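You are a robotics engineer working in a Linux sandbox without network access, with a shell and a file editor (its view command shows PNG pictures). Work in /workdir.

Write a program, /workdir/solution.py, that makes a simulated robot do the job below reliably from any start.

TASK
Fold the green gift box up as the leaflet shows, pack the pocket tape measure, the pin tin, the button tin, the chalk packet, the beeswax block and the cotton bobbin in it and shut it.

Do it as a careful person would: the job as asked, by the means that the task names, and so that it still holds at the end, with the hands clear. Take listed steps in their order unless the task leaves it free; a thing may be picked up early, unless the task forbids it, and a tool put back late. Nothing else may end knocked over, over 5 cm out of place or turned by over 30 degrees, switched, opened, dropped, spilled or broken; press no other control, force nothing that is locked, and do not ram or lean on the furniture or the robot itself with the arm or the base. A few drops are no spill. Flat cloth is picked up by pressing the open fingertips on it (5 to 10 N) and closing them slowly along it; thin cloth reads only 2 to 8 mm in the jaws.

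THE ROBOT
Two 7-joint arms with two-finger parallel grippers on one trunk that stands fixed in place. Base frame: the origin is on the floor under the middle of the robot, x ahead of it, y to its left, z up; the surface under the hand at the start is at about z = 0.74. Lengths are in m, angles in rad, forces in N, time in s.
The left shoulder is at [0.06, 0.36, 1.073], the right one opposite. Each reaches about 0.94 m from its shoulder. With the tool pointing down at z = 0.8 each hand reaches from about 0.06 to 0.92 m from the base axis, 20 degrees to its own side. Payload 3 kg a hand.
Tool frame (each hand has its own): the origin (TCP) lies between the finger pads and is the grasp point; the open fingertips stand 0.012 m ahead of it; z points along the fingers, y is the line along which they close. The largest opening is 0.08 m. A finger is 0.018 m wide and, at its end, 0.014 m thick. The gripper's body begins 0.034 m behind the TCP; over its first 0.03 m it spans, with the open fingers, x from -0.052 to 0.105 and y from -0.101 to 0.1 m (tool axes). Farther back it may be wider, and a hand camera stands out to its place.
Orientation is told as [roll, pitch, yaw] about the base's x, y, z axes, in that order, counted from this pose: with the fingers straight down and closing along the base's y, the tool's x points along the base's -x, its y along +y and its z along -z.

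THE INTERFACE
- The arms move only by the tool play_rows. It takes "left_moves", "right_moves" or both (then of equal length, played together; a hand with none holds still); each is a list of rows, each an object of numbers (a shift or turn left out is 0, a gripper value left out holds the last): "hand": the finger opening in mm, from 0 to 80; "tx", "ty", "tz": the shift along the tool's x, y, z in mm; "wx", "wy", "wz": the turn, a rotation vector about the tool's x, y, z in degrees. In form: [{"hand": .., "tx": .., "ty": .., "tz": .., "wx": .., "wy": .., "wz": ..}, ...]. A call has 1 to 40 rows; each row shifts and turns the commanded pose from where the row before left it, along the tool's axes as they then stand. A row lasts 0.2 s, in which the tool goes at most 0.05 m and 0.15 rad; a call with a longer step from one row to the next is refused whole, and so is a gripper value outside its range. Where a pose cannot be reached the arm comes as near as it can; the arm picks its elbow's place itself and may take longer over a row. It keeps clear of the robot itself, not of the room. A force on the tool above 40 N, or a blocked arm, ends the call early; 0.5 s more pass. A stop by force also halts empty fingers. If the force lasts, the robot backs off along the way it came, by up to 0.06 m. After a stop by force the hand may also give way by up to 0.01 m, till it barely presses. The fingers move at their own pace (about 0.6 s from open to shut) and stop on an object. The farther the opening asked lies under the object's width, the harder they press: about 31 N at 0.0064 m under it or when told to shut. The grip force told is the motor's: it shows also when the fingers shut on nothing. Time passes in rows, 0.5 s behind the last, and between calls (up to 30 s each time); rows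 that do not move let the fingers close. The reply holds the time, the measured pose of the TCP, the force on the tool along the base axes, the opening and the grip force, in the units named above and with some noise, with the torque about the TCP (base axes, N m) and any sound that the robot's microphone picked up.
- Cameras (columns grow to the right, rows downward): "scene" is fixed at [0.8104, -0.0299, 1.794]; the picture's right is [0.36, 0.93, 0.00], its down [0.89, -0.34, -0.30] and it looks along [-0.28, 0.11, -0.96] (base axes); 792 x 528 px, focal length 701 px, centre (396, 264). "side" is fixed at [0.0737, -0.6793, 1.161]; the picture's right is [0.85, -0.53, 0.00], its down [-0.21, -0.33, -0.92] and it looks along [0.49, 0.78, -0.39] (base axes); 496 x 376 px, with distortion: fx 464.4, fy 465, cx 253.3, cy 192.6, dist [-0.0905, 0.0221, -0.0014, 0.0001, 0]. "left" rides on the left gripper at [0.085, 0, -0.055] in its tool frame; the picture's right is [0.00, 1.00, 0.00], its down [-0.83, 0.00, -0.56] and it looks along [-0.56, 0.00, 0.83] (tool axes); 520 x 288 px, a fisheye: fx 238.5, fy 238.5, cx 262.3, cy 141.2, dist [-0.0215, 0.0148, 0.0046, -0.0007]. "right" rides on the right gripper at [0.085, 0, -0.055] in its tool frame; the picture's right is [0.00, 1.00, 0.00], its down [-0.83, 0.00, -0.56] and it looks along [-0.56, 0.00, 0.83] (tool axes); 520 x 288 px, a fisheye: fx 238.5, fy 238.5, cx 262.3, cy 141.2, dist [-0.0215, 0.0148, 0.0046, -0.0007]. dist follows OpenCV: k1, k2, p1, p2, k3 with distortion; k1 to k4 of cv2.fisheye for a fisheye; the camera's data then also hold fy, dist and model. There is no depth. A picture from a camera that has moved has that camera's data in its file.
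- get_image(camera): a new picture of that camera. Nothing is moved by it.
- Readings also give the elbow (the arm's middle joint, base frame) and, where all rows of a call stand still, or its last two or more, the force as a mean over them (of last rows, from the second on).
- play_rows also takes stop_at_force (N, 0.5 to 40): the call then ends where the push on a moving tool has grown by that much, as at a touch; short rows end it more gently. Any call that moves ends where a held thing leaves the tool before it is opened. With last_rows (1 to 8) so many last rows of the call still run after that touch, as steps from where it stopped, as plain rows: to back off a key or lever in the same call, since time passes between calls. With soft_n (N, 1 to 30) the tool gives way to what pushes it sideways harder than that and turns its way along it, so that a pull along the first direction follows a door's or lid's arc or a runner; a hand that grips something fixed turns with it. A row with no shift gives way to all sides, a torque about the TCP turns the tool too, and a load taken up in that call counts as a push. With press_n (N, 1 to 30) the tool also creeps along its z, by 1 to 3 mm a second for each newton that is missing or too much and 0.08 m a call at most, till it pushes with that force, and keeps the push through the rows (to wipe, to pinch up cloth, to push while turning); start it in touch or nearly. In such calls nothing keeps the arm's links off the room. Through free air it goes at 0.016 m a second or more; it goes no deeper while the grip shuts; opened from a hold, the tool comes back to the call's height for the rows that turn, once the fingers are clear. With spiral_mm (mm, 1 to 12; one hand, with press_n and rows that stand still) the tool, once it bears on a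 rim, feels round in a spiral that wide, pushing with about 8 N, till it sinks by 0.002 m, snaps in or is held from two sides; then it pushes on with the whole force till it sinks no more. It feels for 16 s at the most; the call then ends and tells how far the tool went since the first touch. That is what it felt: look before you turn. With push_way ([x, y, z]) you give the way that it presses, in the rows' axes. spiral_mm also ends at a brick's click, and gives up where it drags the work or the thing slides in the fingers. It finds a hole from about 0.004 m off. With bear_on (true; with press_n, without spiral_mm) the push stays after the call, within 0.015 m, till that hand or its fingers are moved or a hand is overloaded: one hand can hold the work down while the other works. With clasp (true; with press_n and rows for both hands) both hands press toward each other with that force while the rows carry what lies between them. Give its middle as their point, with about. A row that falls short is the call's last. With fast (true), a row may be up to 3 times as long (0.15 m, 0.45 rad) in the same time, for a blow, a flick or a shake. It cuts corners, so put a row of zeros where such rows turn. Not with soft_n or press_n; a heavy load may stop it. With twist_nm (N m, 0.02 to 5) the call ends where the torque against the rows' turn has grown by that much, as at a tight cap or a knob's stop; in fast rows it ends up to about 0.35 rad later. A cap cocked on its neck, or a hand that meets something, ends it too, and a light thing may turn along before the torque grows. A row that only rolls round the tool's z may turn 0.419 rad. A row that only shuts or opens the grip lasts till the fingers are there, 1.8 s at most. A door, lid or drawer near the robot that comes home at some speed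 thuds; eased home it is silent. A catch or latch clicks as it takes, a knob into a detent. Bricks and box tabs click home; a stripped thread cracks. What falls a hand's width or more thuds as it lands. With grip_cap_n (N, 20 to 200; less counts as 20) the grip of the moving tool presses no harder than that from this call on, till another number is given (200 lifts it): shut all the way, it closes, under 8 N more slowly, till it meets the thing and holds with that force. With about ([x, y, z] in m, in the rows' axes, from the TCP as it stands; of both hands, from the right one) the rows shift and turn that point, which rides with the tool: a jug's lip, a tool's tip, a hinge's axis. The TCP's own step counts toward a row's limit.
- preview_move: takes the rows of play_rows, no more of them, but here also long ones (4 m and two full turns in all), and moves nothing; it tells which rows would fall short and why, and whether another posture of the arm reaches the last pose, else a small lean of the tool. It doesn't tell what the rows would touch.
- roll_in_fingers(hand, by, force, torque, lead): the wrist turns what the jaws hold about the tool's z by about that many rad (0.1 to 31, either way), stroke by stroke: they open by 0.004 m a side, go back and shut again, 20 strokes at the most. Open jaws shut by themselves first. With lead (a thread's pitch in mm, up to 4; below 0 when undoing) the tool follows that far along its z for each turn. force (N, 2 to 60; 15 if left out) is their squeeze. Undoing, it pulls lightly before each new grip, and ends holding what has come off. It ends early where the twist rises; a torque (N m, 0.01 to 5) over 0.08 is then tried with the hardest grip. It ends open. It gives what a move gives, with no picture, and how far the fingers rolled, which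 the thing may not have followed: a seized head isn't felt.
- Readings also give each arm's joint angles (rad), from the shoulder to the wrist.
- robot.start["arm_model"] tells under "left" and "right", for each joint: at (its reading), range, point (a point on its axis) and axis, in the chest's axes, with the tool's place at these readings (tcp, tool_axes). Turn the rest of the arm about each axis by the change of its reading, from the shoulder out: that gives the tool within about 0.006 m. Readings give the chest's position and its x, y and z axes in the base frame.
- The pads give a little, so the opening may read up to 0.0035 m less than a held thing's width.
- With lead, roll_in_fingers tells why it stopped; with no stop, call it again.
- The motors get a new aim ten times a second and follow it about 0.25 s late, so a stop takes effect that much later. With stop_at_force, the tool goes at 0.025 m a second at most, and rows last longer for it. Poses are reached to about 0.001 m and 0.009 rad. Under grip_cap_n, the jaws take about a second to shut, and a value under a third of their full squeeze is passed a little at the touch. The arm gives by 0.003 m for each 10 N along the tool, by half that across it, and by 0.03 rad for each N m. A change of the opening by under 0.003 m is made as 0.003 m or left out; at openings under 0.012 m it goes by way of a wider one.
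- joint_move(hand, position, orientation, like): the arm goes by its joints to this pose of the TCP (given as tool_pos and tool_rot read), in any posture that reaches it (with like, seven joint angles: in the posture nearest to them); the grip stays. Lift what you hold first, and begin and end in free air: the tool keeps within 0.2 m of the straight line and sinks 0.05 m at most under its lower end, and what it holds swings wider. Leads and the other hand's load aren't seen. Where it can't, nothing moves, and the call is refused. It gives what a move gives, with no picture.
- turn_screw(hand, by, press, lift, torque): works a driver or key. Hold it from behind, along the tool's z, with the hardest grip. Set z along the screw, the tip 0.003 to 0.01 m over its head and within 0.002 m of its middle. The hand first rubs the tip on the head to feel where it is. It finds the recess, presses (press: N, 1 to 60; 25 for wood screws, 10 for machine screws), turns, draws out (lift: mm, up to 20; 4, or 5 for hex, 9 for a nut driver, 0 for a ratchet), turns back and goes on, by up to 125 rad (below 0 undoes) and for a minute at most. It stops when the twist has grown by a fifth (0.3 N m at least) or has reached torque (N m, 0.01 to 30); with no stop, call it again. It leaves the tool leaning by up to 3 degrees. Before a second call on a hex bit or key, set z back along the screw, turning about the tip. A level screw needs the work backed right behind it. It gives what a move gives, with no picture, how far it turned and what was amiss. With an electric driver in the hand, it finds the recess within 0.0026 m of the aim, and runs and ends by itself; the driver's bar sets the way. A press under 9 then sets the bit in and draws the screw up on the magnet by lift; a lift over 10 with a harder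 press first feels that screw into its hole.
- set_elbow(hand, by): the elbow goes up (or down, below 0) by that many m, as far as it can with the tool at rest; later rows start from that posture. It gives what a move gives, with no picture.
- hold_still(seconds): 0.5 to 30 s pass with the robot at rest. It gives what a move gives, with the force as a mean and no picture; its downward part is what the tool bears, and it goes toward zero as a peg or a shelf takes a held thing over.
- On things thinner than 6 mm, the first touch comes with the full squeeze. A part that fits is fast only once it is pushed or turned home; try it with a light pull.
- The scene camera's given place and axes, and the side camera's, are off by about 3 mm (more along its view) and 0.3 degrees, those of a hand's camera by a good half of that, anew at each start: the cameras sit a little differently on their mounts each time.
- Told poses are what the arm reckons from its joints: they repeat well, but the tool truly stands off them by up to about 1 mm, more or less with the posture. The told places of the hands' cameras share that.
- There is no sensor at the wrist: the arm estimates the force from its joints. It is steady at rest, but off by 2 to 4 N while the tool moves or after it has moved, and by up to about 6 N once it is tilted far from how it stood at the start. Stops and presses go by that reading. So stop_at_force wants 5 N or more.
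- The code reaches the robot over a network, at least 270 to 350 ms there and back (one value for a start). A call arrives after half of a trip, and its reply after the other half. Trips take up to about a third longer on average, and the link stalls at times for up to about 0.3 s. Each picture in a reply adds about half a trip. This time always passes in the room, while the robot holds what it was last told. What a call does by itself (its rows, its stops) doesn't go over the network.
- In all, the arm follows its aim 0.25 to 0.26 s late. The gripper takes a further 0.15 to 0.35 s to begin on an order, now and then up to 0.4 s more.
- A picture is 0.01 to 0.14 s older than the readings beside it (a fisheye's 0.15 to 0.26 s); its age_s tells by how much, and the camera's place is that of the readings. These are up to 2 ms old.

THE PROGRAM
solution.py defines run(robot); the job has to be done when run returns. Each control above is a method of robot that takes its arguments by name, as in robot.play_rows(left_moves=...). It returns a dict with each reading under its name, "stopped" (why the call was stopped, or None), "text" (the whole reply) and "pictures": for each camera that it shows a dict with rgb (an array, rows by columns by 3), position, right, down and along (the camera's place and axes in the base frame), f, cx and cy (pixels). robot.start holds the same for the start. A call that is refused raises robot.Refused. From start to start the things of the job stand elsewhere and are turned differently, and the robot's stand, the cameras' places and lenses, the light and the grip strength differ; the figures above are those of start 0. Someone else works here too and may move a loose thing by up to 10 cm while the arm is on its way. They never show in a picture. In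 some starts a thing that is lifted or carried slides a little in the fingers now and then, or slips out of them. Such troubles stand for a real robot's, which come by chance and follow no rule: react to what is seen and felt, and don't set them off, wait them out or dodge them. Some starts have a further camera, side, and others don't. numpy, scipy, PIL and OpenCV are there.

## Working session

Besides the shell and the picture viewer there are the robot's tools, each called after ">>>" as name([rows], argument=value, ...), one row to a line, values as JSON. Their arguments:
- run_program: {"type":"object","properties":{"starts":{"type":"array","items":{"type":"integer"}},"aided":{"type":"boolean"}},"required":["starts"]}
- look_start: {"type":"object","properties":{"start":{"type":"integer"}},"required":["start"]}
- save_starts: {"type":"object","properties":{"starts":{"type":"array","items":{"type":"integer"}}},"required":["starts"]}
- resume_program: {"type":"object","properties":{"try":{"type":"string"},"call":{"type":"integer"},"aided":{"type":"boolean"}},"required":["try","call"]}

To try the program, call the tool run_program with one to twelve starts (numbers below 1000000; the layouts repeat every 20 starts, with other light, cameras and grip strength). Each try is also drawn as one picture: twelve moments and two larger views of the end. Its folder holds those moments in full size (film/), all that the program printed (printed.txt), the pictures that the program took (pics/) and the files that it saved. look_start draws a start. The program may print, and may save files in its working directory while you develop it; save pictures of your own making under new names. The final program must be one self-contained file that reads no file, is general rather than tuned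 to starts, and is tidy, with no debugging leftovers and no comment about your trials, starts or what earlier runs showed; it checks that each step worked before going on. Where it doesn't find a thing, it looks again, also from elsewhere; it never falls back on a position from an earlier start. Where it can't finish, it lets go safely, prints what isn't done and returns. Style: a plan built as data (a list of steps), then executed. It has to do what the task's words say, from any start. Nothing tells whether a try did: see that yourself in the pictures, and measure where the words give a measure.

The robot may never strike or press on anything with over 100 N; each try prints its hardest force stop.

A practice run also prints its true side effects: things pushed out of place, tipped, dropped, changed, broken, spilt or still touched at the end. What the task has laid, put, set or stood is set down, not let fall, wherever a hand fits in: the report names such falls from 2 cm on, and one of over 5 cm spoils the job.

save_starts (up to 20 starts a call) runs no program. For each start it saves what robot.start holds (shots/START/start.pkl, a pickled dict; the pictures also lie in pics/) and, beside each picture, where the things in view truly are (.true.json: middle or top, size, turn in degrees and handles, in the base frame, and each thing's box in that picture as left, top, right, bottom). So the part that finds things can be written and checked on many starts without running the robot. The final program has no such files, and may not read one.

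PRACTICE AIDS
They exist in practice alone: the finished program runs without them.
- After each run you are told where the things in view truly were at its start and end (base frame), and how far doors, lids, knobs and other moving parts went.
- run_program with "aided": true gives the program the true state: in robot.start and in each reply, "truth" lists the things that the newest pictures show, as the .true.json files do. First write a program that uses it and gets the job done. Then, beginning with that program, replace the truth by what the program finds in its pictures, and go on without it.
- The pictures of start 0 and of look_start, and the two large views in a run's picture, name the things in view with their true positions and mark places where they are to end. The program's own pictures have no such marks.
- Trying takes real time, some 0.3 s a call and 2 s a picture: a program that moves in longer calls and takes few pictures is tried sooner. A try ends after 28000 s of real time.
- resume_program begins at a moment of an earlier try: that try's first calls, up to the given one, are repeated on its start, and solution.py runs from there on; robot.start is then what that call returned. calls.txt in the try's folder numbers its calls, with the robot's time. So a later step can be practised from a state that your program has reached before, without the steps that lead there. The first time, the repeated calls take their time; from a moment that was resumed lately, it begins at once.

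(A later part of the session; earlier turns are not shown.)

```bash
cd /workdir; sed -n 1,560p solution.py
```

```text
"""Folds the green gift box, packs the six sewing things in it and shuts it.

Lengths are in mm and angles in degrees, except where they pass to or from the robot.
The box frame has its origin under the middle of the box's floor, Y toward the lid, X across and Z up.
"""
from contextlib import suppress
from dataclasses import dataclass, field, replace

import cv2
import numpy as np
from scipy.ndimage import map_coordinates
from scipy.spatial.distance import cdist
from scipy.spatial.transform import Rotation

TABLE = 740.0
EX, EY, EZ = np.eye(3)


class Trouble(Exception):
    """A step did not work."""


class Slipped(Trouble):
    """What the jaws held has left them."""


class FellShort(Trouble):
    """An arm did not get to its pose."""


class NotFound(Trouble):
    """A picture does not show the box as it should be."""


def turn(axis, degrees):
    return Rotation.from_rotvec(np.radians(degrees) * np.asarray(axis, float)).as_matrix()


def cos(degrees):
    return np.cos(np.radians(degrees))


def sin(degrees):
    return np.sin(np.radians(degrees))


def wrap(degrees, period=360):
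    return (degrees + period / 2) % period - period / 2


def sweep(start, end, step):
    """Values from start to end, both included, at most step apart."""
    return np.linspace(start, end, int(np.ceil(abs(end - start) / step)) + 1)


# ---------------------------------------------------------------- the box

CARD = 3.0
FLOOR_X, FLOOR_Y = 91.5, 81.6       # creases round the floor
WALL = 50.0                         # height of the walls
EAR_Y = 78.4                        # creases of the ears
LID_X, LID_Y, FLAP_Y = 87.2, 131.7, 284.5
WING, FLAP, FRONT = 41.8, 43.0, 104.5       # lengths from crease to free edge


@dataclass
class Panel:
    parent: str
    hinge: tuple        # a point of the crease in the flat blank
    out: tuple          # the way in which the panel leaves the crease
    outline: list       # anticlockwise


def make_panels():
    def across(*half):
        return list(half) + [(-x, y) for x, y in reversed(half)]

    panels = {
        'floor': Panel(None, (0, 0), (0, 1), across((FLOOR_X, -FLOOR_Y), (FLOOR_X, FLOOR_Y))),
        'front wall': Panel('floor', (0, -FLOOR_Y), (0, -1), across((92, -131.5), (92, -FLOOR_Y))),
        'wall top': Panel('front wall', (0, -131.5), (0, -1), across((88, -138.2), (88, -131.5))),
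        'inner wall': Panel('wall top', (0, -138.2), (0, -1), across((86, -186.1), (88, -138.2))),
        'back wall': Panel('floor', (0, FLOOR_Y), (0, 1), across((92, FLOOR_Y), (92, LID_Y))),
        'lid': Panel('back wall', (0, LID_Y), (0, 1), across((LID_X, LID_Y), (LID_X, FLAP_Y))),
        'flap': Panel('lid', (0, FLAP_Y), (0, 1), across((80.5, FLAP_Y), (77.3, 309), (69.3, 327.5))),
    }
    for s, side in ((1, 'far'), (-1, 'near')):
        def mirrored(*points):
            return [(s * x, y) for x, y in points[::s]]

        wall = f'{side} side'
        panels[wall] = Panel('floor', (s * FLOOR_X, 0), (s, 0), mirrored(
            (FLOOR_X, -EAR_Y), (141.5, -EAR_Y), (141.5, EAR_Y), (FLOOR_X, EAR_Y)))
        panels[f'{side} front ear'] = Panel(wall, (0, -EAR_Y), (0, -1), mirrored(
            (94.5, -137.3), (129.5, -137.3), (139.5, -119), (139.5, -EAR_Y), (94.5, -EAR_Y)))
        panels[f'{side} back ear'] = Panel(wall, (0, EAR_Y), (0, 1), mirrored(
            (94.5, EAR_Y), (139.5, EAR_Y), (139.5, 118), (129.5, 136.4), (94.5, 136.4)))
        panels[f'{side} wing'] = Panel('lid', (s * LID_X, 0), (s, 0), mirrored(
            (LID_X, 138.5), (107, 149), (120.7, 168), (129, 191), (129, 263.2), (LID_X, 279.2)))
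    return panels


PANELS = make_panels()


@dataclass
class Box:
    """Where the box stands and how far each crease is folded."""
    x: float
    y: float
    yaw: float
    fold: dict = field(default_factory=dict)

    @property
    def axes(self):
        return turn(EZ, self.yaw)

    def to_base(self, points):
        return np.asarray(points, float) @ self.axes.T + (self.x, self.y, TABLE)

    def to_box(self, points):
        return (np.asarray(points, float) - (self.x, self.y, TABLE)) @ self.axes

    def folded(self, angles):
        return replace(self, fold={**self.fold, **angles})

    def toward(self, other, share):
        x, y, yaw = np.dot((1 - share, share), [(box.x, box.y, box.yaw) for box in (self, other)])
        return replace(self, x=x, y=y, yaw=yaw)

    def frames(self):
        """For each panel, the turn and shift that take it from the flat blank to the base frame."""
        frames = {None: (self.axes, np.array([self.x, self.y, TABLE]))}
        for name, panel in PANELS.items():
            rot = turn(np.cross([*panel.out, 0], EZ), self.fold.get(name, 0))
            hinge = np.array([*panel.hinge, CARD / 2])
            parent_rot, parent_shift = frames[panel.parent]
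            frames[name] = parent_rot @ rot, parent_rot @ (hinge - rot @ hinge) + parent_shift
        return frames

    def place(self, names, points):
        """Base-frame places of points of the flat blank, each riding on its named panel."""
        placed = np.empty_like(points)
        for name, (rot, shift) in self.frames().items():
            placed[names == name] = points[names == name] @ rot.T + shift
        return placed

    def first_hit(self, eye, rays):
        """How many lengths along each ray from the eye the card is met; inf where it is not."""
        first = np.full(len(rays), np.inf)
        frames = self.frames()
        for name, panel in PANELS.items():
            rot, shift = frames[name]
            start, way = (eye - shift) @ rot, rays @ rot
            corners = np.array(panel.outline)
            sides = np.roll(corners, -1, 0) - corners
            for face in (0, CARD):
                depth = (face - start[2]) / (way[:, 2] + 1e-12)
                to = (start[:2] + depth[:, None] * way[:, :2])[:, None] - corners
                inside = (sides[:, 0] * to[..., 1] >= sides[:, 1] * to[..., 0]).all(1) & (depth > 0)
                first[inside] = np.minimum(first, depth)[inside]
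        return first

    def rim(self, eye, only=PANELS, step=5):
        """Points along the panels' outlines, on the faces turned to the eye: names, points and outward ways."""
        names, points, ways = [], [], []
        frames = self.frames()
        for name in only:
            rot, shift = frames[name]
            face = CARD if ((eye - shift) @ rot)[2] > CARD / 2 else 0
            corners = np.array([(x, y, face) for x, y in PANELS[name].outline], float)
            for a, b in zip(corners, np.roll(corners, -1, 0)):
                length = np.linalg.norm(b - a)
                for along in np.arange(3 + (length - 6) % step / 2, length - 2.9, step):
                    names.append(name)
                    points.append(a + (b - a) * along / length)
                    ways.append(np.cross((b - a) / length, EZ))
        return np.array(names), np.array(points), np.array(ways)


# ---------------------------------------------------------------- pictures

class View:
    """One picture and its camera. mount corrects the camera's told place (mm) and axes (degrees)."""

    def __init__(self, picture, mount=np.zeros(6)):
        self.picture = picture
        rgb = cv2.GaussianBlur(np.asarray(picture['rgb'], np.float32), (0, 0), 0.7)
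        grey = (np.ptp(rgb, axis=2) < 0.25 * rgb.max(2)) & (rgb.max(2) > 60)
        table = np.median(rgb[grey], 0) if grey.sum() > 1000 else np.float32(128)
        red, green, blue = np.moveaxis(rgb * 128 / table, 2, 0)
        self.hsv = cv2.cvtColor(rgb / table, cv2.COLOR_RGB2HSV)
        self.green = green - (red + blue) / 2
        self.greenness = (green - np.maximum(red, blue)) / (green + 8)
        self.is_card = np.clip((self.greenness - 0.08) / 0.12, 0, 1)
        self.free = 1 - cv2.dilate((rgb.max(2) < 6).astype(np.uint8), np.ones((5, 5)))
        self.remount(mount)

    def remount(self, mount):
        told = np.array([self.picture[k] for k in ('right', 'down', 'along')], float)
        self.eye = 1000 * np.asarray(self.picture['position']) + mount[:3] @ told
        self.axes = turn(mount[3:], 1) @ told

    def project(self, points):
        p = self.picture
        x, y, z = np.moveaxis((np.asarray(points, float) - self.eye) @ self.axes.T, -1, 0)
        if p.get('model') == 'fisheye':
            r = np.hypot(x, y) + 1e-9
            angle = np.minimum(np.arctan2(r, z), 1.5)
            scale = angle * np.polyval([*p['dist'][::-1], 1], angle ** 2) / r
            u, v = x * scale, y * scale
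        else:
            u, v = x / np.maximum(z, 1), y / np.maximum(z, 1)
            if 'dist' in p:
                k1, k2, p1, p2, k3 = p['dist']
                r2 = np.minimum(u * u + v * v, 1.5)
                scale = np.polyval([k3, k2, k1, 1], r2)
                u, v = (u * scale + 2 * p1 * u * v + p2 * (r2 + 2 * u * u),
                        v * scale + p1 * (r2 + 2 * v * v) + 2 * p2 * u * v)
        return np.stack([p['f'] * u + p['cx'], p.get('fy', p['f']) * v + p['cy']], -1)

    @staticmethod
    def sample(image, pixels, outside=0):
        return map_coordinates(image, [pixels[..., 1], pixels[..., 0]], float, order=1, cval=outside)

    def shows(self, pixels):
        return self.sample(self.free, pixels) > 0.99

    def hide(self, corners):
        """Marks what lies behind the convex body with these corners as not seen."""
        corners = np.asarray(corners)
        steps = np.linspace(0, 1, 7)[:, None, None, None]
        points = (corners[:, None] * steps + corners * (1 - steps)).reshape(-1, 3)
        points = points[(points - self.eye) @ self.axes[2] > 5]
        if len(points) > 2:
            hull = cv2.convexHull(np.clip(self.project(points), -3000, 3000).astype(np.int32))
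            cv2.fillConvexPoly(self.free, hull, 0)

    def coloured(self, hue, spread, saturation):
        return (abs(wrap(self.hsv[..., 0] - hue)) < spread) & (self.hsv[..., 1] > saturation) & (self.hsv[..., 2] > 0.12)

    def marks(self, mask, points):
        """Which of the points show in the picture within the mask."""
        return self.sample(np.float32(mask) * self.free, self.project(points)) > 0.5


def level_grid(x0, x1, y0, y1, z, step):
    xs, ys = np.meshgrid(np.arange(x0, x1, step), np.arange(y0, y1, step), indexing='ij')
    return np.stack([xs, ys, np.full(xs.shape, z)], -1).astype(float)


# ---------------------------------------------------------------- finding the box

def rim_pixels(view, box, names, points, ways):
    """Pixels of rim points, and the unit normals that lead out of their panels in the picture."""
    pixels = view.project(box.place(names, points))
    along = view.project(box.place(names, points + np.cross(EZ, ways))) - pixels
    out = view.project(box.place(names, points + ways)) - pixels
    normals = along[:, ::-1] * (1, -1) / (np.linalg.norm(along, axis=1, keepdims=True) + 1e-9)
    return pixels, normals * np.sign((normals * out).sum(1))[:, None]


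def silhouette(view, box):
    """The rim points at which the card ends against what lies behind the box."""
    names, points, ways = box.rim(view.eye)
    pixels, normals = rim_pixels(view, box, names, points, ways)
    rays = box.place(names, points) - view.eye
    across = np.cross(box.place(names, points + np.cross(EZ, ways)) - view.eye - rays, rays)
    across *= (np.linalg.norm(rays, axis=1) / view.picture['f'] / np.linalg.norm(across, axis=1))[:, None]
    across *= np.sign(((view.project(view.eye + rays + across) - pixels) * normals).sum(1))[:, None]
    keep = view.shows(pixels - 3 * normals) & view.shows(pixels + 3 * normals)
    keep &= box.first_hit(view.eye, rays - 0.3 * across) > 0.97
    keep &= np.isfinite(box.first_hit(view.eye, rays - 3 * across))
    for gap in (3, 6):
        keep &= np.isinf(box.first_hit(view.eye, rays + gap * across))
    return names[keep], points[keep], ways[keep]


def find_edges(view, pixels, normals, reach):
    """How far along each normal the green ends, in pixels; nan where it doesn't within reach."""
    steps = np.arange(-reach - 3, reach + 3.01, 0.25)
    lines = pixels[:, None] + steps[:, None] * normals[:, None]
    green, card = view.sample(view.green, lines), view.sample(view.is_card, lines)
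    middle = slice(12, -12)
    fall = (green[:, 8:-16] - green[:, 16:-8]) * (card[:, :-24] > 0.6) * (card[:, 24:] < 0.4)
    best = fall.argmax(1)
    near = np.clip(best[:, None] + np.arange(-6, 7), 0, fall.shape[1] - 1)
    weight = np.maximum(np.take_along_axis(fall, near, 1) - 0.5 * fall.max(1, keepdims=True), 0) + 1e-9
    offsets = (steps[middle][near] * weight).sum(1) / weight.sum(1)
    return np.where((fall.max(1) > 4) & (abs(offsets) < reach - 0.3), offsets, np.nan)


def fit_box(views, box, creases=(), mounts=None, reaches=(9, 6, 4, 3, 3)):
    """Fits the box's place, the named creases and, given mounts, one camera's mount to the views' edges.

    Returns the box and the share of its silhouette that was found where it should be.
    """
    guess = np.array([box.x, box.y, box.yaw, *(box.fold.get(c, 0) for c in creases),
                      *(() if mounts is None else mounts)], float)
    spread = np.array([15, 15, 5] + [12] * len(creases) + ([] if mounts is None else [1.5, 1.5, 2.5, 0.2, 0.2, 0.2]))
    prior = guess.copy()

    def state(values):
        for view in views if mounts is not None else ():
            view.remount(values[-6:])
        return replace(box, x=values[0], y=values[1], yaw=values[2]).folded(dict(zip(creases, values[3:])))

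    share = 0
    for reach in reaches:
        now, matches, expected = state(guess), [], 0
        for view in views:
            names, points, ways = silhouette(view, now)
            expected += len(names)
            pixels, normals = rim_pixels(view, now, names, points, ways)
            offsets = find_edges(view, pixels, normals, reach)
            ok = np.isfinite(offsets)
            matches.append((view, names[ok], points[ok], (pixels + offsets[:, None] * normals)[ok], normals[ok]))

        def misses(values):
            trial = state(values)
            return np.concatenate([((view.project(trial.place(names, points)) - edges) * normals).sum(1)
                                   for view, names, points, edges, normals in matches])

        miss = misses(guess)
        if len(miss) < 15:
            return box, 0
        slope = np.column_stack([(misses(guess + 0.01 * unit) - miss) / 0.01 for unit in np.eye(len(guess))])
        step = np.zeros(len(guess))
        for scale in (reach, reach / 2, reach / 3, reach / 4):
            weight = 0.15 / (1 + ((miss + slope @ step) / scale) ** 2) ** 2
            step = np.linalg.solve(slope.T @ (weight[:, None] * slope) + np.diag(spread ** -2.0),
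                                   (prior - guess) / spread ** 2 - slope.T @ (weight * miss))
        guess += step
        share = (abs(miss + slope @ step) < 2).sum() / max(expected, 40)
    if mounts is not None:
        mounts[:] = guess[-6:]
    return state(guess), share


def search_box(view, box, span, turn_span):
    """The place within span and turn_span of the box at which its shape fits the picture best."""
    names, points, ways = box.rim(view.eye, step=14)
    inner = box.place(names, points - 7 * ways)
    outer = box.place(names, points + 14 * ways)
    outer = outer[np.isinf(box.first_hit(view.eye, outer - view.eye))]
    evidence = np.where(view.free > 0, view.is_card - 0.5, 0)
    local = box.to_box(np.vstack([inner, outer]))
    weight = np.r_[np.full(len(inner), 1 / len(inner)), np.full(len(outer), -1 / len(outer))]
    for step, turn_step in ((max(span / 10, 4), 4), (3, 1.5)):
        shifts = level_grid(-span, span + 1, -span, span + 1, 0, step).reshape(-1, 1, 3)
        found = []
        for yaw in box.yaw + sweep(-turn_span, turn_span, turn_step):
            pixels = view.project(replace(box, yaw=yaw).to_base(local) + shifts)
            scores = view.sample(evidence, pixels) @ weight
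            found.append((scores.max(), *shifts[scores.argmax(), 0, :2], yaw))
        score, dx, dy, yaw = max(found)
        box, span, turn_span = replace(box, x=box.x + dx, y=box.y + dy, yaw=yaw), step, turn_step
    return box, score


def find_blank(view):
    """The flat blank, from the largest green patch on the table; None if there is none."""
    step = 4
    grid = level_grid(150, 1000, -600, 800, TABLE + CARD, step)
    green = np.uint8(view.marks(view.is_card, grid))
    count, labels, stats, _ = cv2.connectedComponentsWithStats(cv2.morphologyEx(green, cv2.MORPH_OPEN, np.ones((5, 5))))
    if count < 2 or stats[1:, cv2.CC_STAT_AREA].max() * step ** 2 < 30000:
        return None
    points = grid[labels == 1 + stats[1:, cv2.CC_STAT_AREA].argmax()][:, :2]
    long_way = np.linalg.eigh(np.cov(points.T))[1][:, 1]
    found = []
    for way in (long_way, -long_way):
        x, y = points.mean(0) - 60 * way
        found.append(search_box(view, Box(x, y, np.degrees(np.arctan2(-way[0], way[1]))), 70, 20))
    return max(found, key=lambda pair: pair[1])[0]


def measure_crease(view, box, name, most):
    """The angle up to most at which the panel's free edges show best: as the end of the green, or as brown cut edges."""
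    panel, angles = PANELS[name], np.arange(-2, most, 2)
    moving, scores = [name], []
    for other, child in PANELS.items():
        moving += [other] * (child.parent in moving)
    for angle in angles:
        trial = box.folded({name: angle})
        names, points, ways = trial.rim(view.eye, moving, 4)
        free = (points[:, :2] - panel.hinge) @ panel.out > 12
        rays = trial.place(names, points - ways) - view.eye
        pixels, normals = rim_pixels(view, trial, names, points, ways)
        seen = free & (trial.first_hit(view.eye, rays) > 0.96) & view.shows(pixels)
        inside, *edge = (view.sample(view.greenness, pixels + gap * normals) for gap in (-3, 0, 0.5, 1, 1.5, 2))
        match = np.clip((inside - np.min(edge, 0)) / 0.2, -1, 1) * view.sample(view.is_card, pixels - 3 * normals)
        scores.append((match * seen).sum() / max(seen.sum(), 0.5 * free.sum()))
    return angles[np.argmax(scores)]


# ---------------------------------------------------------------- finding the things, the table's edge and the leaflet

@dataclass
class Thing:
    name: str
    size: tuple         # length, width and height; a round thing is as long as wide
    colour: tuple       # hue, its spread and the least saturation; None for white
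    goal: tuple         # its place in the box
    grip: float         # the hand's heading in the box as it sets the thing down
    nudge: float = 0    # the last stretch toward a side wall, which is pushed: the open hand doesn't fit there
    rim: float = 0      # the width of a rim of another colour

    @property
    def round(self):
        return self.size[0] == self.size[1]

    @property
    def radius(self):
        return self.size[0] / 2 if self.round else np.hypot(*self.size[:2]) / 2


THINGS = [
    Thing('pocket tape measure', (50, 50, 18), None, (-53, -31), 90, -18),
    Thing('pin tin', (56, 38, 17), (226, 15, 0.42), (-59, 35), 90, -18),
    Thing('button tin', (45, 45, 18), (-1, 11, 0.5), (55, -33), 90, 18),
    Thing('chalk packet', (52, 40, 16), (319, 24, 0.2), (58, 36), 90, 18),
    Thing('beeswax block', (44, 30, 18), (44, 10, 0.66), (-1, 40), 90),
    Thing('cotton bobbin', (36, 36, 19), (264, 16, 0.28), (2, -22), 0, rim=4),
]


@dataclass
class Sighting:
    middle: np.ndarray
    yaw: float          # of the long side
    misfit: float       # how far its size is from the thing's


def find_thing(view, thing, near=(600, -100), span=480):
    """The thing, lying flat on the table within span of a place; None if it doesn't show whole."""
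    length, width, height = np.subtract(thing.size, (2 * thing.rim, 2 * thing.rim, 0))
    step = 1.5 if span > 200 else 0.75
    grid = level_grid(near[0] - span, near[0] + span, near[1] - span, near[1] + span, TABLE + height, step)
    pixels = view.project(grid)
    if thing.colour:
        mask = view.coloured(*thing.colour)
    else:
        around = cv2.medianBlur(np.uint8(np.clip(80 * view.hsv[..., 2], 0, 255)), 151) / 80
        mask = (view.hsv[..., 1] < 0.25) & (view.hsv[..., 2] > 1.3 * np.maximum(around, 0.7))
    patches = np.uint8(view.sample(np.float32(mask), pixels) > 0.5)
    patches = cv2.morphologyEx(cv2.morphologyEx(patches, cv2.MORPH_CLOSE, np.ones((3, 3))), cv2.MORPH_OPEN, np.ones((3, 3)))
    if span < 200 and not thing.colour:      # glints that touch the white disc are cut off
        cv2.fillPoly(patches, cv2.findContours(patches, cv2.RETR_EXTERNAL, cv2.CHAIN_APPROX_NONE)[0], 1)
        disc = cv2.getStructuringElement(cv2.MORPH_ELLIPSE, (int(0.35 * width / step) * 2 + 1,) * 2)
        patches = cv2.morphologyEx(patches, cv2.MORPH_OPEN, disc)
    hidden = cv2.dilate(np.uint8(~view.shows(pixels)), np.ones((3, 3)), borderType=cv2.BORDER_CONSTANT, borderValue=1)
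    found = []
    for contour in cv2.findContours(patches, cv2.RETR_EXTERNAL, cv2.CHAIN_APPROX_NONE)[0]:
        columns, rows = contour[:, 0].T
        if cv2.contourArea(contour) * step ** 2 < 0.4 * length * width or hidden[rows, columns].any():
            continue
        # The patch holds the thing's top and its sides. Its footprint is where the patch, cast on the height of
        # the top, overlaps the patch cast on the height of the lowest coloured part.
        top = cv2.convexHull(np.float32(grid[rows, columns, :2]))
        depth = height if thing.colour and not thing.rim else height / 2
        foot = np.float32(top + (top - view.eye[:2]) * depth / (view.eye[2] - TABLE - height))
        area, footprint = cv2.intersectConvexConvex(top, foot)
        if area < 0.4 * length * width:
            continue
        middle, sides, yaw = cv2.minAreaRect(footprint)
        sides = np.add(sides, step)
        filled = area / np.prod(sides) / (0.75 if thing.round else 0.88)
        misfit = np.hypot(max(sides) / length - 1, min(sides) / width - 1) + abs(filled - 1)
        found.append(Sighting(np.array(middle), wrap(yaw + 90 * (sides[1] > sides[0]), 180), misfit))
    best = min(found, key=lambda sighting: sighting.misfit, default=None)
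    return best if best and best.misfit < 0.5 else None


def find_table_edge(views, box):
    """Points of the table's near edge, where its wooden rim begins."""
    grid = level_grid(120, box.x, -250, 600, TABLE, 3)
    points = []
    for view in views:
        wood = cv2.erode(np.uint8(view.marks(view.coloured(27, 9, 0.3), grid)), np.ones((3, 5)))
        columns = np.flatnonzero(wood.any(0))
        points += list(grid[len(grid) - 1 - wood[::-1].argmax(0)[columns], columns, :2] - (10, 0))
    return np.array(points).reshape(-1, 2)


def find_leaflet(views, box):
    """Points round the leaflet as cast on the table: round its green drawings and the dark lines near them."""
    grid = level_grid(box.x, 1100, -300, 800, TABLE, 4)
    drawings, lines = [], []
    for view in views:
        dark = cv2.morphologyEx(view.hsv[..., 2], cv2.MORPH_BLACKHAT, np.ones((5, 5))) > 0.1
        dark &= cv2.dilate(np.uint8(view.hsv[..., 1] > 0.35), np.ones((11, 11))) == 0
        green = cv2.erode(np.uint8(view.marks(view.is_card, grid)), np.ones((3, 3))) > 0
        for found, points in ((drawings, grid[green]), (lines, grid[view.marks(dark, grid)])):
            for shift in (-15 * EX, 0 * EX, 15 * EY, -15 * EY):
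                points = points[np.isinf(box.first_hit(view.eye, points + shift - view.eye))]
            found += list(points[:, :2])
    if not drawings:
        return np.zeros((0, 2))
    hull = cv2.convexHull(np.float32(drawings))
    near = [point for point in lines if cv2.pointPolygonTest(hull, tuple(point), True) > -65]
    corners = cv2.convexHull(np.float32(drawings + near))[:, 0]
    return np.linspace(corners, np.roll(corners, 1, 0), 20).reshape(-1, 2)


# ---------------------------------------------------------------- the arms

OTHER = {'left': 'right', 'right': 'left'}
SHOULDER = {'left': np.array([60.0, 360.0]), 'right': np.array([60.0, -360.0])}
DOWN = np.diag([-1.0, 1.0, -1.0])
TIP, FINGER = 12.0, 14.0        # how far the fingertips stand ahead of the TCP, and their thickness
REST = {'left': ((450, 520, 1020), -90, (0.89, -0.87, -1.17, 2.49, -0.84, 1.24, -1.31)),      # place, heading and
        'right': ((450, -250, 1020), 90, (-0.13, -0.4, 0.4, 2.59, 0.19, 0.92, -1.44))}        # joint angles
GIVE = 0.33, 0.55               # mm by which an arm yields to each newton, at the least and at the most


def heading(yaw, about_x=0, about_y=0):
    """The tool's axes: fingers down, turned by yaw, then leant about the x and y axes."""
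    return turn(EX, about_x) @ turn(EY, about_y) @ turn(EZ, yaw) @ DOWN


def block(xs, ys, zs):
    return np.array([(x, y, z) for x in xs for y in ys for z in zs], float)


@dataclass
class Pose:
    pos: np.ndarray
    rot: np.ndarray
    opening: float = None       # None leaves the jaws as they are

    def shifted(self, by):
        return Pose(self.pos + by, self.rot)

    def at_height(self, height):
        return self.shifted((TABLE + height - self.pos[2]) * EZ)

    def line_to(self, end, step, count=None):
        """The poses of the rows that lead to end; the jaws get their order in the first."""
        shift, spin = end.pos - self.pos, Rotation.from_matrix(self.rot.T @ end.rot).as_rotvec(degrees=True)
        count = count or int(np.ceil(max(np.linalg.norm(shift) / step, np.linalg.norm(spin) / min(7.5, 3 * step), 0.5)))
        return [Pose(self.pos + shift * k / count, self.rot @ turn(spin, k / count), end.opening if k == 1 else None)
                for k in range(1, count + 1)]


class Arms:
    def __init__(self, robot):
        self.robot, self.reading = robot, robot.start
        self.aim = {hand: self.pose(hand) for hand in OTHER}
        self.ordered = {}           # the opening that each gripper was last told
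        self.clicks = 0

    def pose(self, hand):
        rot = Rotation.from_euler('xyz', self.reading[f'{hand}_tool_rot']).as_matrix() @ DOWN
        return Pose(1000 * np.array(self.reading[f'{hand}_tool_pos']), rot)

    def opening(self, hand):
        return 1000 * self.reading[f'{hand}_grip_width']

    def force(self, hand):
```

```bash
cd /workdir; sed -n 561,1060p solution.py
```

```text
        return np.array(self.reading[f'{hand}_force'])

    def left_elbow_out(self):
        """How far the left elbow stands out to the left of the line from its shoulder to its hand."""
        ahead, elbow = self.pose('left').pos[:2] - SHOULDER['left'], 1000 * np.array(self.reading['left_elbow'][:2])
        return np.linalg.det([ahead, elbow - SHOULDER['left']]) / np.linalg.norm(ahead)

    def settle(self, *hands):
        """Takes the hands' measured poses as those from which the next rows start."""
        for hand in hands:
            self.aim[hand] = self.pose(hand)

    def note(self, reading):
        self.reading = reading
        self.clicks += sum(line.count('click') for line in reading['text'].split('\n') if 'heard' in line)

    def play(self, paths, **options):
        """Plays one pose a row for each hand. Returns whether a touch that was asked for ended it."""
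        for first in range(0, max(map(len, paths.values())), 40):
            moves = {f'{hand}_moves': [self.row(hand, pose) for pose in poses[first:first + 40]]
                     for hand, poses in paths.items()}
            self.note(self.robot.play_rows(**moves, **options))
            if self.reading['stopped']:
                self.settle(*OTHER)
                self.ordered.clear()
                if 'left the tool' in self.reading['stopped']:
                    raise Slipped(self.reading['stopped'])
                if 'stop_at_force' in options:
                    return True
                raise Trouble(self.reading['stopped'])
            for hand in paths:
                pose, aim, load = self.pose(hand), self.aim[hand], np.linalg.norm(self.force(hand))
                missed = np.linalg.norm(pose.pos - aim.pos) - GIVE[1] * load
                if missed > 5 or np.degrees(Rotation.from_matrix(aim.rot.T @ pose.rot).magnitude()) > 1.5 + 0.2 * load:
                    self.settle(hand)
                if missed > 12:
                    raise FellShort(f'the {hand} hand falls short of its pose')
        return False

    def row(self, hand, pose):
        last, self.aim[hand] = self.aim[hand], pose
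        spin = Rotation.from_matrix(last.rot.T @ pose.rot).as_rotvec(degrees=True)
        row = dict(zip(('tx', 'ty', 'tz', 'wx', 'wy', 'wz'), map(float, (*(pose.pos - last.pos) @ last.rot, *spin))))
        if pose.opening not in (None, self.ordered.get(hand)):
            row['hand'] = self.ordered[hand] = float(pose.opening)
        return row

    def move(self, hand, poses, step=40, **options):
        """Goes through the poses in straight lines, at most step mm a row."""
        rows = []
        for start, end in zip([self.aim[hand], *poses], poses):
            rows += start.line_to(end, step)
        return self.play({hand: rows}, **options)

    def travel(self, hand, pose, height=150):
        """Goes up, across at that height over the table or higher, and down to the pose."""
        start = self.aim[hand]
        way = [end.at_height(max(height, end.pos[2] - TABLE)) for end in (start, pose)]
        self.move(hand, [way[0], replace(way[1], opening=pose.opening), pose, pose])
        self.aim[hand] = Pose(self.pose(hand).pos, self.aim[hand].rot)

    def rest(self, hand):
        """Draws the arm back into a posture from which it works with its elbow out, away from the other arm."""
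        place, yaw, joints = REST[hand]
        with suppress(FellShort):
            self.travel(hand, Pose(np.array(place), heading(yaw)), 250)
        if abs(np.subtract(self.reading[f'{hand}_joint angles'], joints)).max() > 0.12:
            with suppress(self.robot.Refused):
                self.note(self.robot.joint_move(hand=hand, position=[length / 1000 for length in place],
                                                orientation=[0, 0, float(np.radians(yaw))], like=list(joints)))
                self.settle(hand)

    def lower_elbow(self, hand):
        """With the elbow low the wrist stays bent, and its links point away from the other arm."""
        with suppress(self.robot.Refused):
            self.note(self.robot.set_elbow(hand=hand, by=1.15 - self.reading[f'{hand}_elbow'][2]))
        self.settle(hand)

    def rise(self, hand, by, step=40):
        self.move(hand, [self.aim[hand].shifted(by * EZ)], step)

    def jaws(self, hand, opening, rows=2, **options):
        self.play({hand: [replace(self.aim[hand], opening=opening)] * rows}, **options)

    def wait(self, seconds):
        self.note(self.robot.hold_still(seconds=seconds))

    def bear(self, hand, force):
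        """Lowers or lifts the hand's aim till the fingers bear on what is under them with that force."""
        for _ in range(6):
            missing = force - self.force(hand)[2]
            if abs(missing) < 2:
                break
            self.rise(hand, -missing * GIVE[0], 3)

    def let_up(self, hand):
        """Eases off what the hand bears on. A stop on the way has taken the push off, too."""
        clear = self.pose(hand).pos[2] + 12
        for _ in range(3):
            with suppress(Trouble):
                return self.rise(hand, clear - self.aim[hand].pos[2], 5)

    def parts(self, hand):
        """The corners of convex bodies that cover the hand and its forearm."""
        pose, half = self.pose(hand), self.opening(hand) / 2
        bodies = [block((-25, 25), (y, y + 26), (-32, -100)) for y in range(-104, 104, 26)]
        for s in (1, -1):
            bodies.append(np.vstack([block((-10, 10), (s * (half - 2), s * (half + 16)), (13, -10)),
                                     block((-13, 13), (s * (half - 2), s * (half + 32)), (-34,))]))
        rear = [block((-55, 108), (-25, 25), (-42, -100)), block((-60, 60), (-60, 60), (-100, -330))]
        bodies, rear = ([part @ pose.rot.T + pose.pos for part in parts] for parts in (bodies, rear))
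        cube = block(*[(-70, 70)] * 3)
        forearm = np.vstack([cube + pose.pos - 260 * pose.rot[:, 2], cube + 1000 * np.array(self.reading[f'{hand}_elbow'])])
        return bodies, rear + [forearm]


# ---------------------------------------------------------------- what is known, and how it is kept up to date

@dataclass(frozen=True)
class Hold:
    """One hand keeps the box still for the other: its open fingertips bear on a spot or, with no force given, grip it."""
    hand: str
    spot: tuple
    force: float = 0
    lean: float = 0
    low_elbow: bool = False


FACING = {'left': -90, 'right': 90}         # headings at which each hand's camera looks toward the other hand
PARKED = {'left': (0, 420, 200), 'right': (0, -200, 200)}


class Job:
    def __init__(self, robot):
        self.robot, self.arms = robot, Arms(robot)
        self.mounts = {hand: np.zeros(6) for hand in OTHER}
        self.levels = {hand: 0.0 for hand in OTHER}         # at which each hand last felt the table
        self.box = self.holding = self.looked = None
        self.places = {}            # of the things that are still on the table
        self.edge = self.leaflet = np.zeros((0, 2))

    def pose(self, point, rot, spot=(0, 0, TIP), opening=None):
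        """The pose, with axes given in the box frame, that brings a spot of the tool to a point of the box frame."""
        rot = self.box.axes @ rot
        return Pose(self.box.to_base(point) - rot @ spot, rot, opening)

    def station(self, hand, point):
        with suppress(FellShort):
            self.arms.travel(hand, self.pose(point, heading(FACING[hand]), (0, 0, 0), 0), point[2])

    def view(self, camera):
        view = View(self.robot.get_image(camera=camera)['pictures'][camera], self.mounts.get(camera, np.zeros(6)))
        for hand in OTHER:
            front, rear = self.arms.parts(hand)
            for part in front + rear * (hand != camera):
                view.hide(part)
        return view

    def look(self, hand, *changed, most=110, span=120):
        """Measures the box anew through the hand's camera. changed names creases that may stand at any angle up to most."""
        def fit(box):
            for name in changed:
                box = box.folded({name: measure_crease(view, box, name, most)})
            return fit_box([view], box, [name for name in box.fold if name not in FIXED])

        if self.holding and self.holding.force and self.arms.force(self.holding.hand)[2] < self.holding.force / 3:
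            raise Trouble('the fingers no longer bear on the box')
        view = self.view(hand)
        box, share = fit(self.box)
        if share < 0.85:
            moved, moved_share = fit(search_box(view, self.box, span, 24)[0])
            if moved_share > max(share + 0.15, 0.6):
                box, share = moved, moved_share
        if share < 0.45:
            raise NotFound('the box does not look as it should')
        self.box = box
        return view

    def inspect(self, hand, point, *changed, most=110):
        """Looks at the box from a station. If it has moved or does not show, it is first sought from farther off."""
        before = self.box
        self.station(hand, point)
        with suppress(NotFound):
            view = self.look(hand, *changed, most=most)
            if np.hypot(self.box.x - before.x, self.box.y - before.y) < 20:
                return view
        self.station(hand, np.add(point, (0, -140 * np.sign(FACING[hand]), 70)))
        with suppress(NotFound):
            self.look(hand, *changed, most=most, span=180)
        self.station(hand, point)
        return self.look(hand, *changed, most=most)

    def angle(self, name):
        return self.box.fold.get(name, 0)

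    def expect(self, angles):
        self.box = self.box.folded(angles)

    def take_hold(self, hold):
        """Changes over to this hold, or to none."""
        if hold == self.holding:
            return
        self.let_go()
        self.looked = None
        if hold:
            x, y, _ = hold.spot
            self.station(OTHER[hold.hand], PARKED[OTHER[hold.hand]])
            if not hold.force:
                self.arms.rest(hold.hand)
            self.inspect(hold.hand, (x, min(y, 90) if hold.hand == 'right' else y, 200))
            if hold.low_elbow:
                self.arms.lower_elbow(hold.hand)
            (self.bear_on if hold.force else self.grip_wall)(hold)

    def bear_on(self, hold):
        rot = heading(FACING[hold.hand], hold.lean * np.sign(FACING[hold.hand]))
        pose = self.pose(hold.spot + (CARD + 2) * EZ, rot, (9, 0, TIP))
        self.arms.move(hold.hand, [replace(pose.at_height(130), opening=80), pose.shifted(12 * EZ), pose])
        self.holding = hold
        self.arms.bear(hold.hand, hold.force)
        if not -10 < self.arms.pose(hold.hand).pos[2] - pose.pos[2] < 3:
            raise Trouble('the card is not where the fingers should bear on it')

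    def grip_wall(self, hold):
        pose = self.pose(hold.spot, heading(0))
        self.arms.move(hold.hand, [replace(pose.at_height(130), opening=40), pose.at_height(WALL + TIP + 12)])
        if self.arms.move(hold.hand, [pose], 5, stop_at_force=10):
            raise Trouble('the fingers do not pass the wall')
        self.holding = hold
        self.arms.jaws(hold.hand, 0, 7)
        if not 4 < self.arms.opening(hold.hand) < 12:
            raise Trouble('the wall is not between the jaws')

    def let_go(self):
        if self.holding:
            hold, self.holding = self.holding, None
            if not hold.force:
                self.arms.jaws(hold.hand, 30, 4)
            self.arms.let_up(hold.hand)
            self.arms.rise(hold.hand, 90)

    def clear(self):
        """Takes both hands straight up, apart and to rest: the higher one first, but one that grips the box last."""
        gripping = self.holding and not self.holding.force and self.holding.hand
        self.holding = self.looked = None
        for hand in sorted(OTHER, key=lambda hand: (hand == gripping, -self.arms.pose(hand).pos[2])):
            if 2 < self.arms.opening(hand) < 60:
                with suppress(Trouble):
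                    self.arms.jaws(hand, self.arms.opening(hand) + 18, 4)
            self.arms.let_up(hand)
            pose = self.arms.aim[hand]
            above = pose.at_height(max(250, pose.pos[2] - TABLE))
            with suppress(Trouble):
                self.arms.move(hand, [above, above.shifted(-100 * np.sign(FACING[hand]) * EY)])
        for hand in OTHER:
            with suppress(Trouble):
                self.arms.rest(hand)


FIXED = ('wall top', 'inner wall')


def look_from(job, hand, x, y, height, yaw):
    with suppress(FellShort):
        job.arms.travel(hand, Pose(np.array([x, y, TABLE + height]), heading(yaw), 80), height)
    return job.view(hand)


def locate_blank(job):
    for place in (None, (430, 400), (430, 200), (600, 300)):
        view = look_from(job, 'left', *place, 300, -90) if place else job.view('left')
        box = find_blank(view)
        if box:
            box, share = fit_box([view], box)
            if share > 0.6:
                return box
    raise Trouble('the blank is not to be seen')


def locate_things(job, things, views=()):
    """Notes where the things lie, looking from more and more places till all have been seen."""
    views, places = list(views), [(540, -130, 90), (500, -350, 90), (380, -200, 0), (580, -150, 0), (580, 50, 0), (480, -550, 90)]
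    while True:
        for thing in things:
            found = [sighting for sighting in (find_thing(view, thing) for view in views) if sighting]
            job.places[thing.name] = min(found, key=lambda sighting: sighting.misfit, default=None)
        missing = [thing.name for thing in things if not job.places[thing.name] or job.places[thing.name].misfit > 0.3]
        if not missing or not places:
            break
        x, y, yaw = places.pop(0)
        views.append(look_from(job, 'right', x, y, 260, yaw))
    for name in missing:
        if not job.places[name]:
            del job.places[name]
            raise Trouble(f'the {name} is not to be seen')


def survey(job):
    """Finds everything, and learns from several views of the blank how each hand's camera truly sits."""
    job.box = locate_blank(job)
    views = {}
    for hand, spots in (('left', ((0, 60, -90), (-60, 40, 0), (-30, 220, -45))),
                        ('right', ((-40, -130, 45), (-60, -30, 0), (0, -150, 90)))):
        views[hand] = []
        for x, y, yaw in spots:
            x, y, _ = job.box.to_base((x, y, 0))
            views[hand].append(look_from(job, hand, max(x, 400), y, 230, yaw))
        mount = np.zeros(6)
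        box, share = fit_box(views[hand], job.box, mounts=mount)
        if share < 0.6:
            raise Trouble('the blank does not look as it should')
        job.box, job.mounts[hand] = box, mount
        if hand == 'left':
            job.arms.travel(hand, Pose(np.array([430, box.y + 380, TABLE + 230]), heading(-90)))
    job.edge = find_table_edge([views['left'][0], views['right'][0]], job.box)
    job.leaflet = find_leaflet(views['left'], job.box)
    locate_things(job, THINGS)


# ---------------------------------------------------------------- making room

SLIDE_VIEW = (0, 130, 220)


@dataclass
class Room:
    """What some steps ask of the box's place, as points of the box frame."""
    right: list         # over which the right wrist has to reach
    left: tuple         # which has to be well away from the left shoulder, close to which that arm can't fold up
    hands: list         # to which the hands' bodies stand out toward the leaflet
    fingers: list       # where the fingers need room on the table


def best_place(job, room, later):
    """Where on the table the box gives that room, and if it can the later room too; None if it stands well enough."""
    box = job.box
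    names, points, _ = box.rim(box.to_base((0, 0, 1000)), step=20)
    outline = box.to_box(box.place(names, points))[:, :2]
    about = [(*job.places[thing.name].middle, thing.radius) for thing in THINGS if thing.name in job.places]
    about = np.array(about + [(*point, 6) for point in job.leaflet[::2]])

    def on_table(place, spots):
        return np.reshape(spots, (-1, 2)) @ place.axes[:2, :2].T + (place.x, place.y)

    def overlap(place, gap, more=()):
        return max(0, gap - (cdist(on_table(place, [*outline, *more]), about[:, :2]) - about[:, 2]).min())

    def lack(place, room, spare=0):
        rim = job.edge[abs(job.edge[:, 1] - place.y) < 200, 0]
        edge = np.median(rim) if len(rim) > 10 else box.x - 100
        right = np.linalg.norm(on_table(place, room.right) - SHOULDER['right'], axis=1).max()
        left = np.linalg.norm(on_table(place, room.left) - SHOULDER['left'])
        hands = on_table(place, room.hands)
        leaflet = (hands[:, :1] - job.leaflet[:, 0])[abs(hands[:, 1:] - job.leaflet[:, 1]) < 90].max(initial=-100)
        excess = [right - 788, 0.5 * (365 - left), 0.5 * (405 - place.x), edge + 92 - place.x, leaflet + 10,
                  3 * (abs(place.yaw) - 14)]
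        return np.maximum(np.add(excess, spare), 0).sum() + overlap(place, 8 + spare, room.fingers)

    def cost(place):
        return (8 * lack(place, room) + lack(place, room, 15) + 0.4 * min(lack(place, later, 15), 40)
                + 0.3 * abs(place.yaw) + 0.02 * np.hypot(place.x - box.x, place.y - box.y))

    def passable(place):
        return all(overlap(box.toward(place, share), 4) <= overlap(box, 4) for share in np.linspace(0, 1, 9))

    if lack(box, room) < 2:
        return None
    places = [replace(box, x=x, y=y, yaw=yaw)
              for x in range(390, 591, 10) for y in range(45, 301, 15) for yaw in range(-12, 13, 4)]
    best = next(filter(passable, sorted(places, key=cost)), box)
    return best if lack(best, room) + 4 < lack(box, room) else None


def make_room(job, room, later):
    """Slides the box to where the next steps can be done, with two fingertips of the left hand on the far wing."""
    arms = job.arms
    for _ in range(8):
        goal = best_place(job, room, later)
        if not goal:
            return
        job.take_hold(None)
        job.station('right', PARKED['right'])
        job.inspect('left', SLIDE_VIEW)
        arms.lower_elbow('left')
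        box = job.box
        start = job.pose((103, 214, CARD + 2), heading(0), opening=76)
        arms.travel('left', start)
        arms.bear('left', 14)
        spot = box.to_box(arms.aim['left'].pos)
        rows = max(np.linalg.norm(goal.to_base(spot) - box.to_base(spot)) / 6, abs(goal.yaw - box.yaw) / 1.5, 4)
        way = [box.toward(goal, share) for share in sweep(0, 1.04, 1 / rows)]
        with suppress(Trouble):
            arms.play({'left': [Pose(place.to_base(spot), place.axes @ heading(0)) for place in way]})
        job.box = min(way, key=lambda place: np.linalg.norm(place.to_base(spot) - arms.pose('left').pos))
        arms.let_up('left')
        job.inspect('left', SLIDE_VIEW)


# ---------------------------------------------------------------- folding

def free_edge(angle, length):
    """How far out from its crease, and how high, the lower edge of a panel is when it is folded that far."""
    return length * cos(angle) + CARD / 2 * sin(angle), CARD / 2 + length * sin(angle) - CARD / 2 * cos(angle)


def arc(start, end):
    """Fold angles from start to end, closer together where the panel is still low."""
    knots, counts = (0, 16, 62, 180), (0, 11, 26, 46)
    return np.interp(sweep(np.interp(start, knots, counts), np.interp(end, knots, counts), 1), counts, knots)


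def feel_table(job, hand, pose):
    """How far above this pose the fingertip meets the table. It must only skim the top as it pushes, or it would jam."""
    job.arms.move(hand, [pose.shifted(4 * EZ)])
    job.arms.move(hand, [pose.shifted(-3.5 * EZ)] * 2, 1)
    height = job.arms.pose(hand).pos[2] - pose.pos[2]
    if height < -1.4:       # the finger is beyond the table's edge
        return max(job.levels[hand], 0.4)
    job.levels[hand] = height
    return height


def push_panel(job, hand, name, top, bite, length, along, lean=18):
    """Folds a panel that lies or leans outward up to the angle top with the back of one finger, and lets it spring back.

    A flat panel is got off the table by friction: the fingertip pushes against its cut edge as it rises.
    """
    panel, arms, start = PANELS[name], job.arms, job.angle(name)
    out = np.array([*panel.out, 0])
    hinge = np.array([*panel.hinge, 0]) + along * abs(np.cross(EZ, out))
    yaw = 0 if out[1] else FACING[hand]
    axis = EY if out[1] else np.sign(yaw) * EX
    spot = (0, -FINGER * np.sign(heading(yaw)[:, 1] @ out), TIP)
    flat = start < 12

    def tip(x, z, tilt=lean):
        return job.pose(hinge + x * out + z * EZ, turn(axis, tilt) @ heading(yaw), spot, 0)

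    def at(angle, away=0):
        if angle > 90:
            x, z = free_edge(angle, length - 8)
            return tip(x, z + 9 * sin(lean))
        x, z = free_edge(angle, length)
        if not flat:
            return tip(x + away, z - 7)
        return tip(x + away - np.interp(angle, (0, 12, 35, 60), (bite, bite + 1.5, bite + 1.5, 2)),
                   z + np.interp(angle, (40, 80), (0.7, -6)), np.interp(angle, (1, 9), (0, lean)))

    arms.travel(hand, tip(length + 8, 75), 90)
    if flat:
        hinge = hinge + feel_table(job, hand, tip(length + 6, 0, 0)) * EZ
        arms.move(hand, [tip(length + 6, 0.4, 0), tip(length - bite, 0.4, 0)], 1.5)
    else:
        arms.move(hand, [tip(length + 6, 8), at(start, 8)], 20)
    arms.move(hand, [at(angle) for angle in arc(0 if flat else start, top)])
    arms.wait(5 if top > 90 else 2)
    rest = 0.6 * top - 20
    back = [at(angle, flat * 9 * (top - angle) / (top - rest)) for angle in sweep(top, rest, 12)]
    arms.move(hand, back + [at(rest, 14), at(rest, 14).shifted(60 * EZ)])


def push_ear(job, hand, name, top, bite):
    """Swings an ear of an upright side inward to the angle top, and lets it spring back."""
    side = job.angle(PANELS[name].parent)
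    sx, sy = PANELS[PANELS[name].parent].out[0], PANELS[name].out[1]
    up, inward, onward = np.array([sx * cos(side), 0, sin(side)]), np.array([-sx * sin(side), 0, cos(side)]), sy * EY
    start = job.angle(name)

    def at(angle, away=0):
        behind = onward * sin(angle) - inward * cos(angle)
        point = ((sx * FLOOR_X, sy * EAR_Y, CARD / 2) + up * np.interp(angle, (30, 90), (22, 14)) + behind * (CARD / 2 + away)
                 + (onward * cos(angle) + inward * sin(angle)) * np.interp(angle, (50, 110), (50, 42)))
        rot = heading(0, 0, sx * np.interp(angle, (40, 130), (max(100 - side, 10), -4)))
        touching = np.tanh(-4 * behind @ rot)
        return job.pose(point, rot, (9 * touching[0], FINGER * touching[1], TIP), 0)

    job.arms.travel(hand, at(max(start - 10, 0), 20), 100)
    job.arms.move(hand, [at(angle) for angle in sweep(max(start - 10, 0), top, 8)])
    job.arms.wait(4)
    job.arms.move(hand, [at(angle) for angle in sweep(top, 85, 15)] + [at(70, 14), at(70, 14).shifted(60 * EZ)])


def fold(job, hand, station, name, push, top, least, **how):
    """Pushes a panel over to top, and further if need be, till it stays at the angle least or more."""
    limit, bite, angle = top + 12, 6.5, 0
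    for attempt in range(5):
        if attempt or job.looked != (hand, station):
            job.inspect(hand, station, name, most=0.6 * top + 10)
            job.looked = hand, station
        before, angle = angle, job.angle(name)
        if angle >= least:
            return
        if attempt and angle < min(60, before + 6):
            angle = 0
            job.expect({name: angle})
        if attempt and angle < 12:
            bite += 1.5
        elif attempt:
            top = min(limit, top + (least + 3 - angle) / 0.6)
        if attempt < 4:
```

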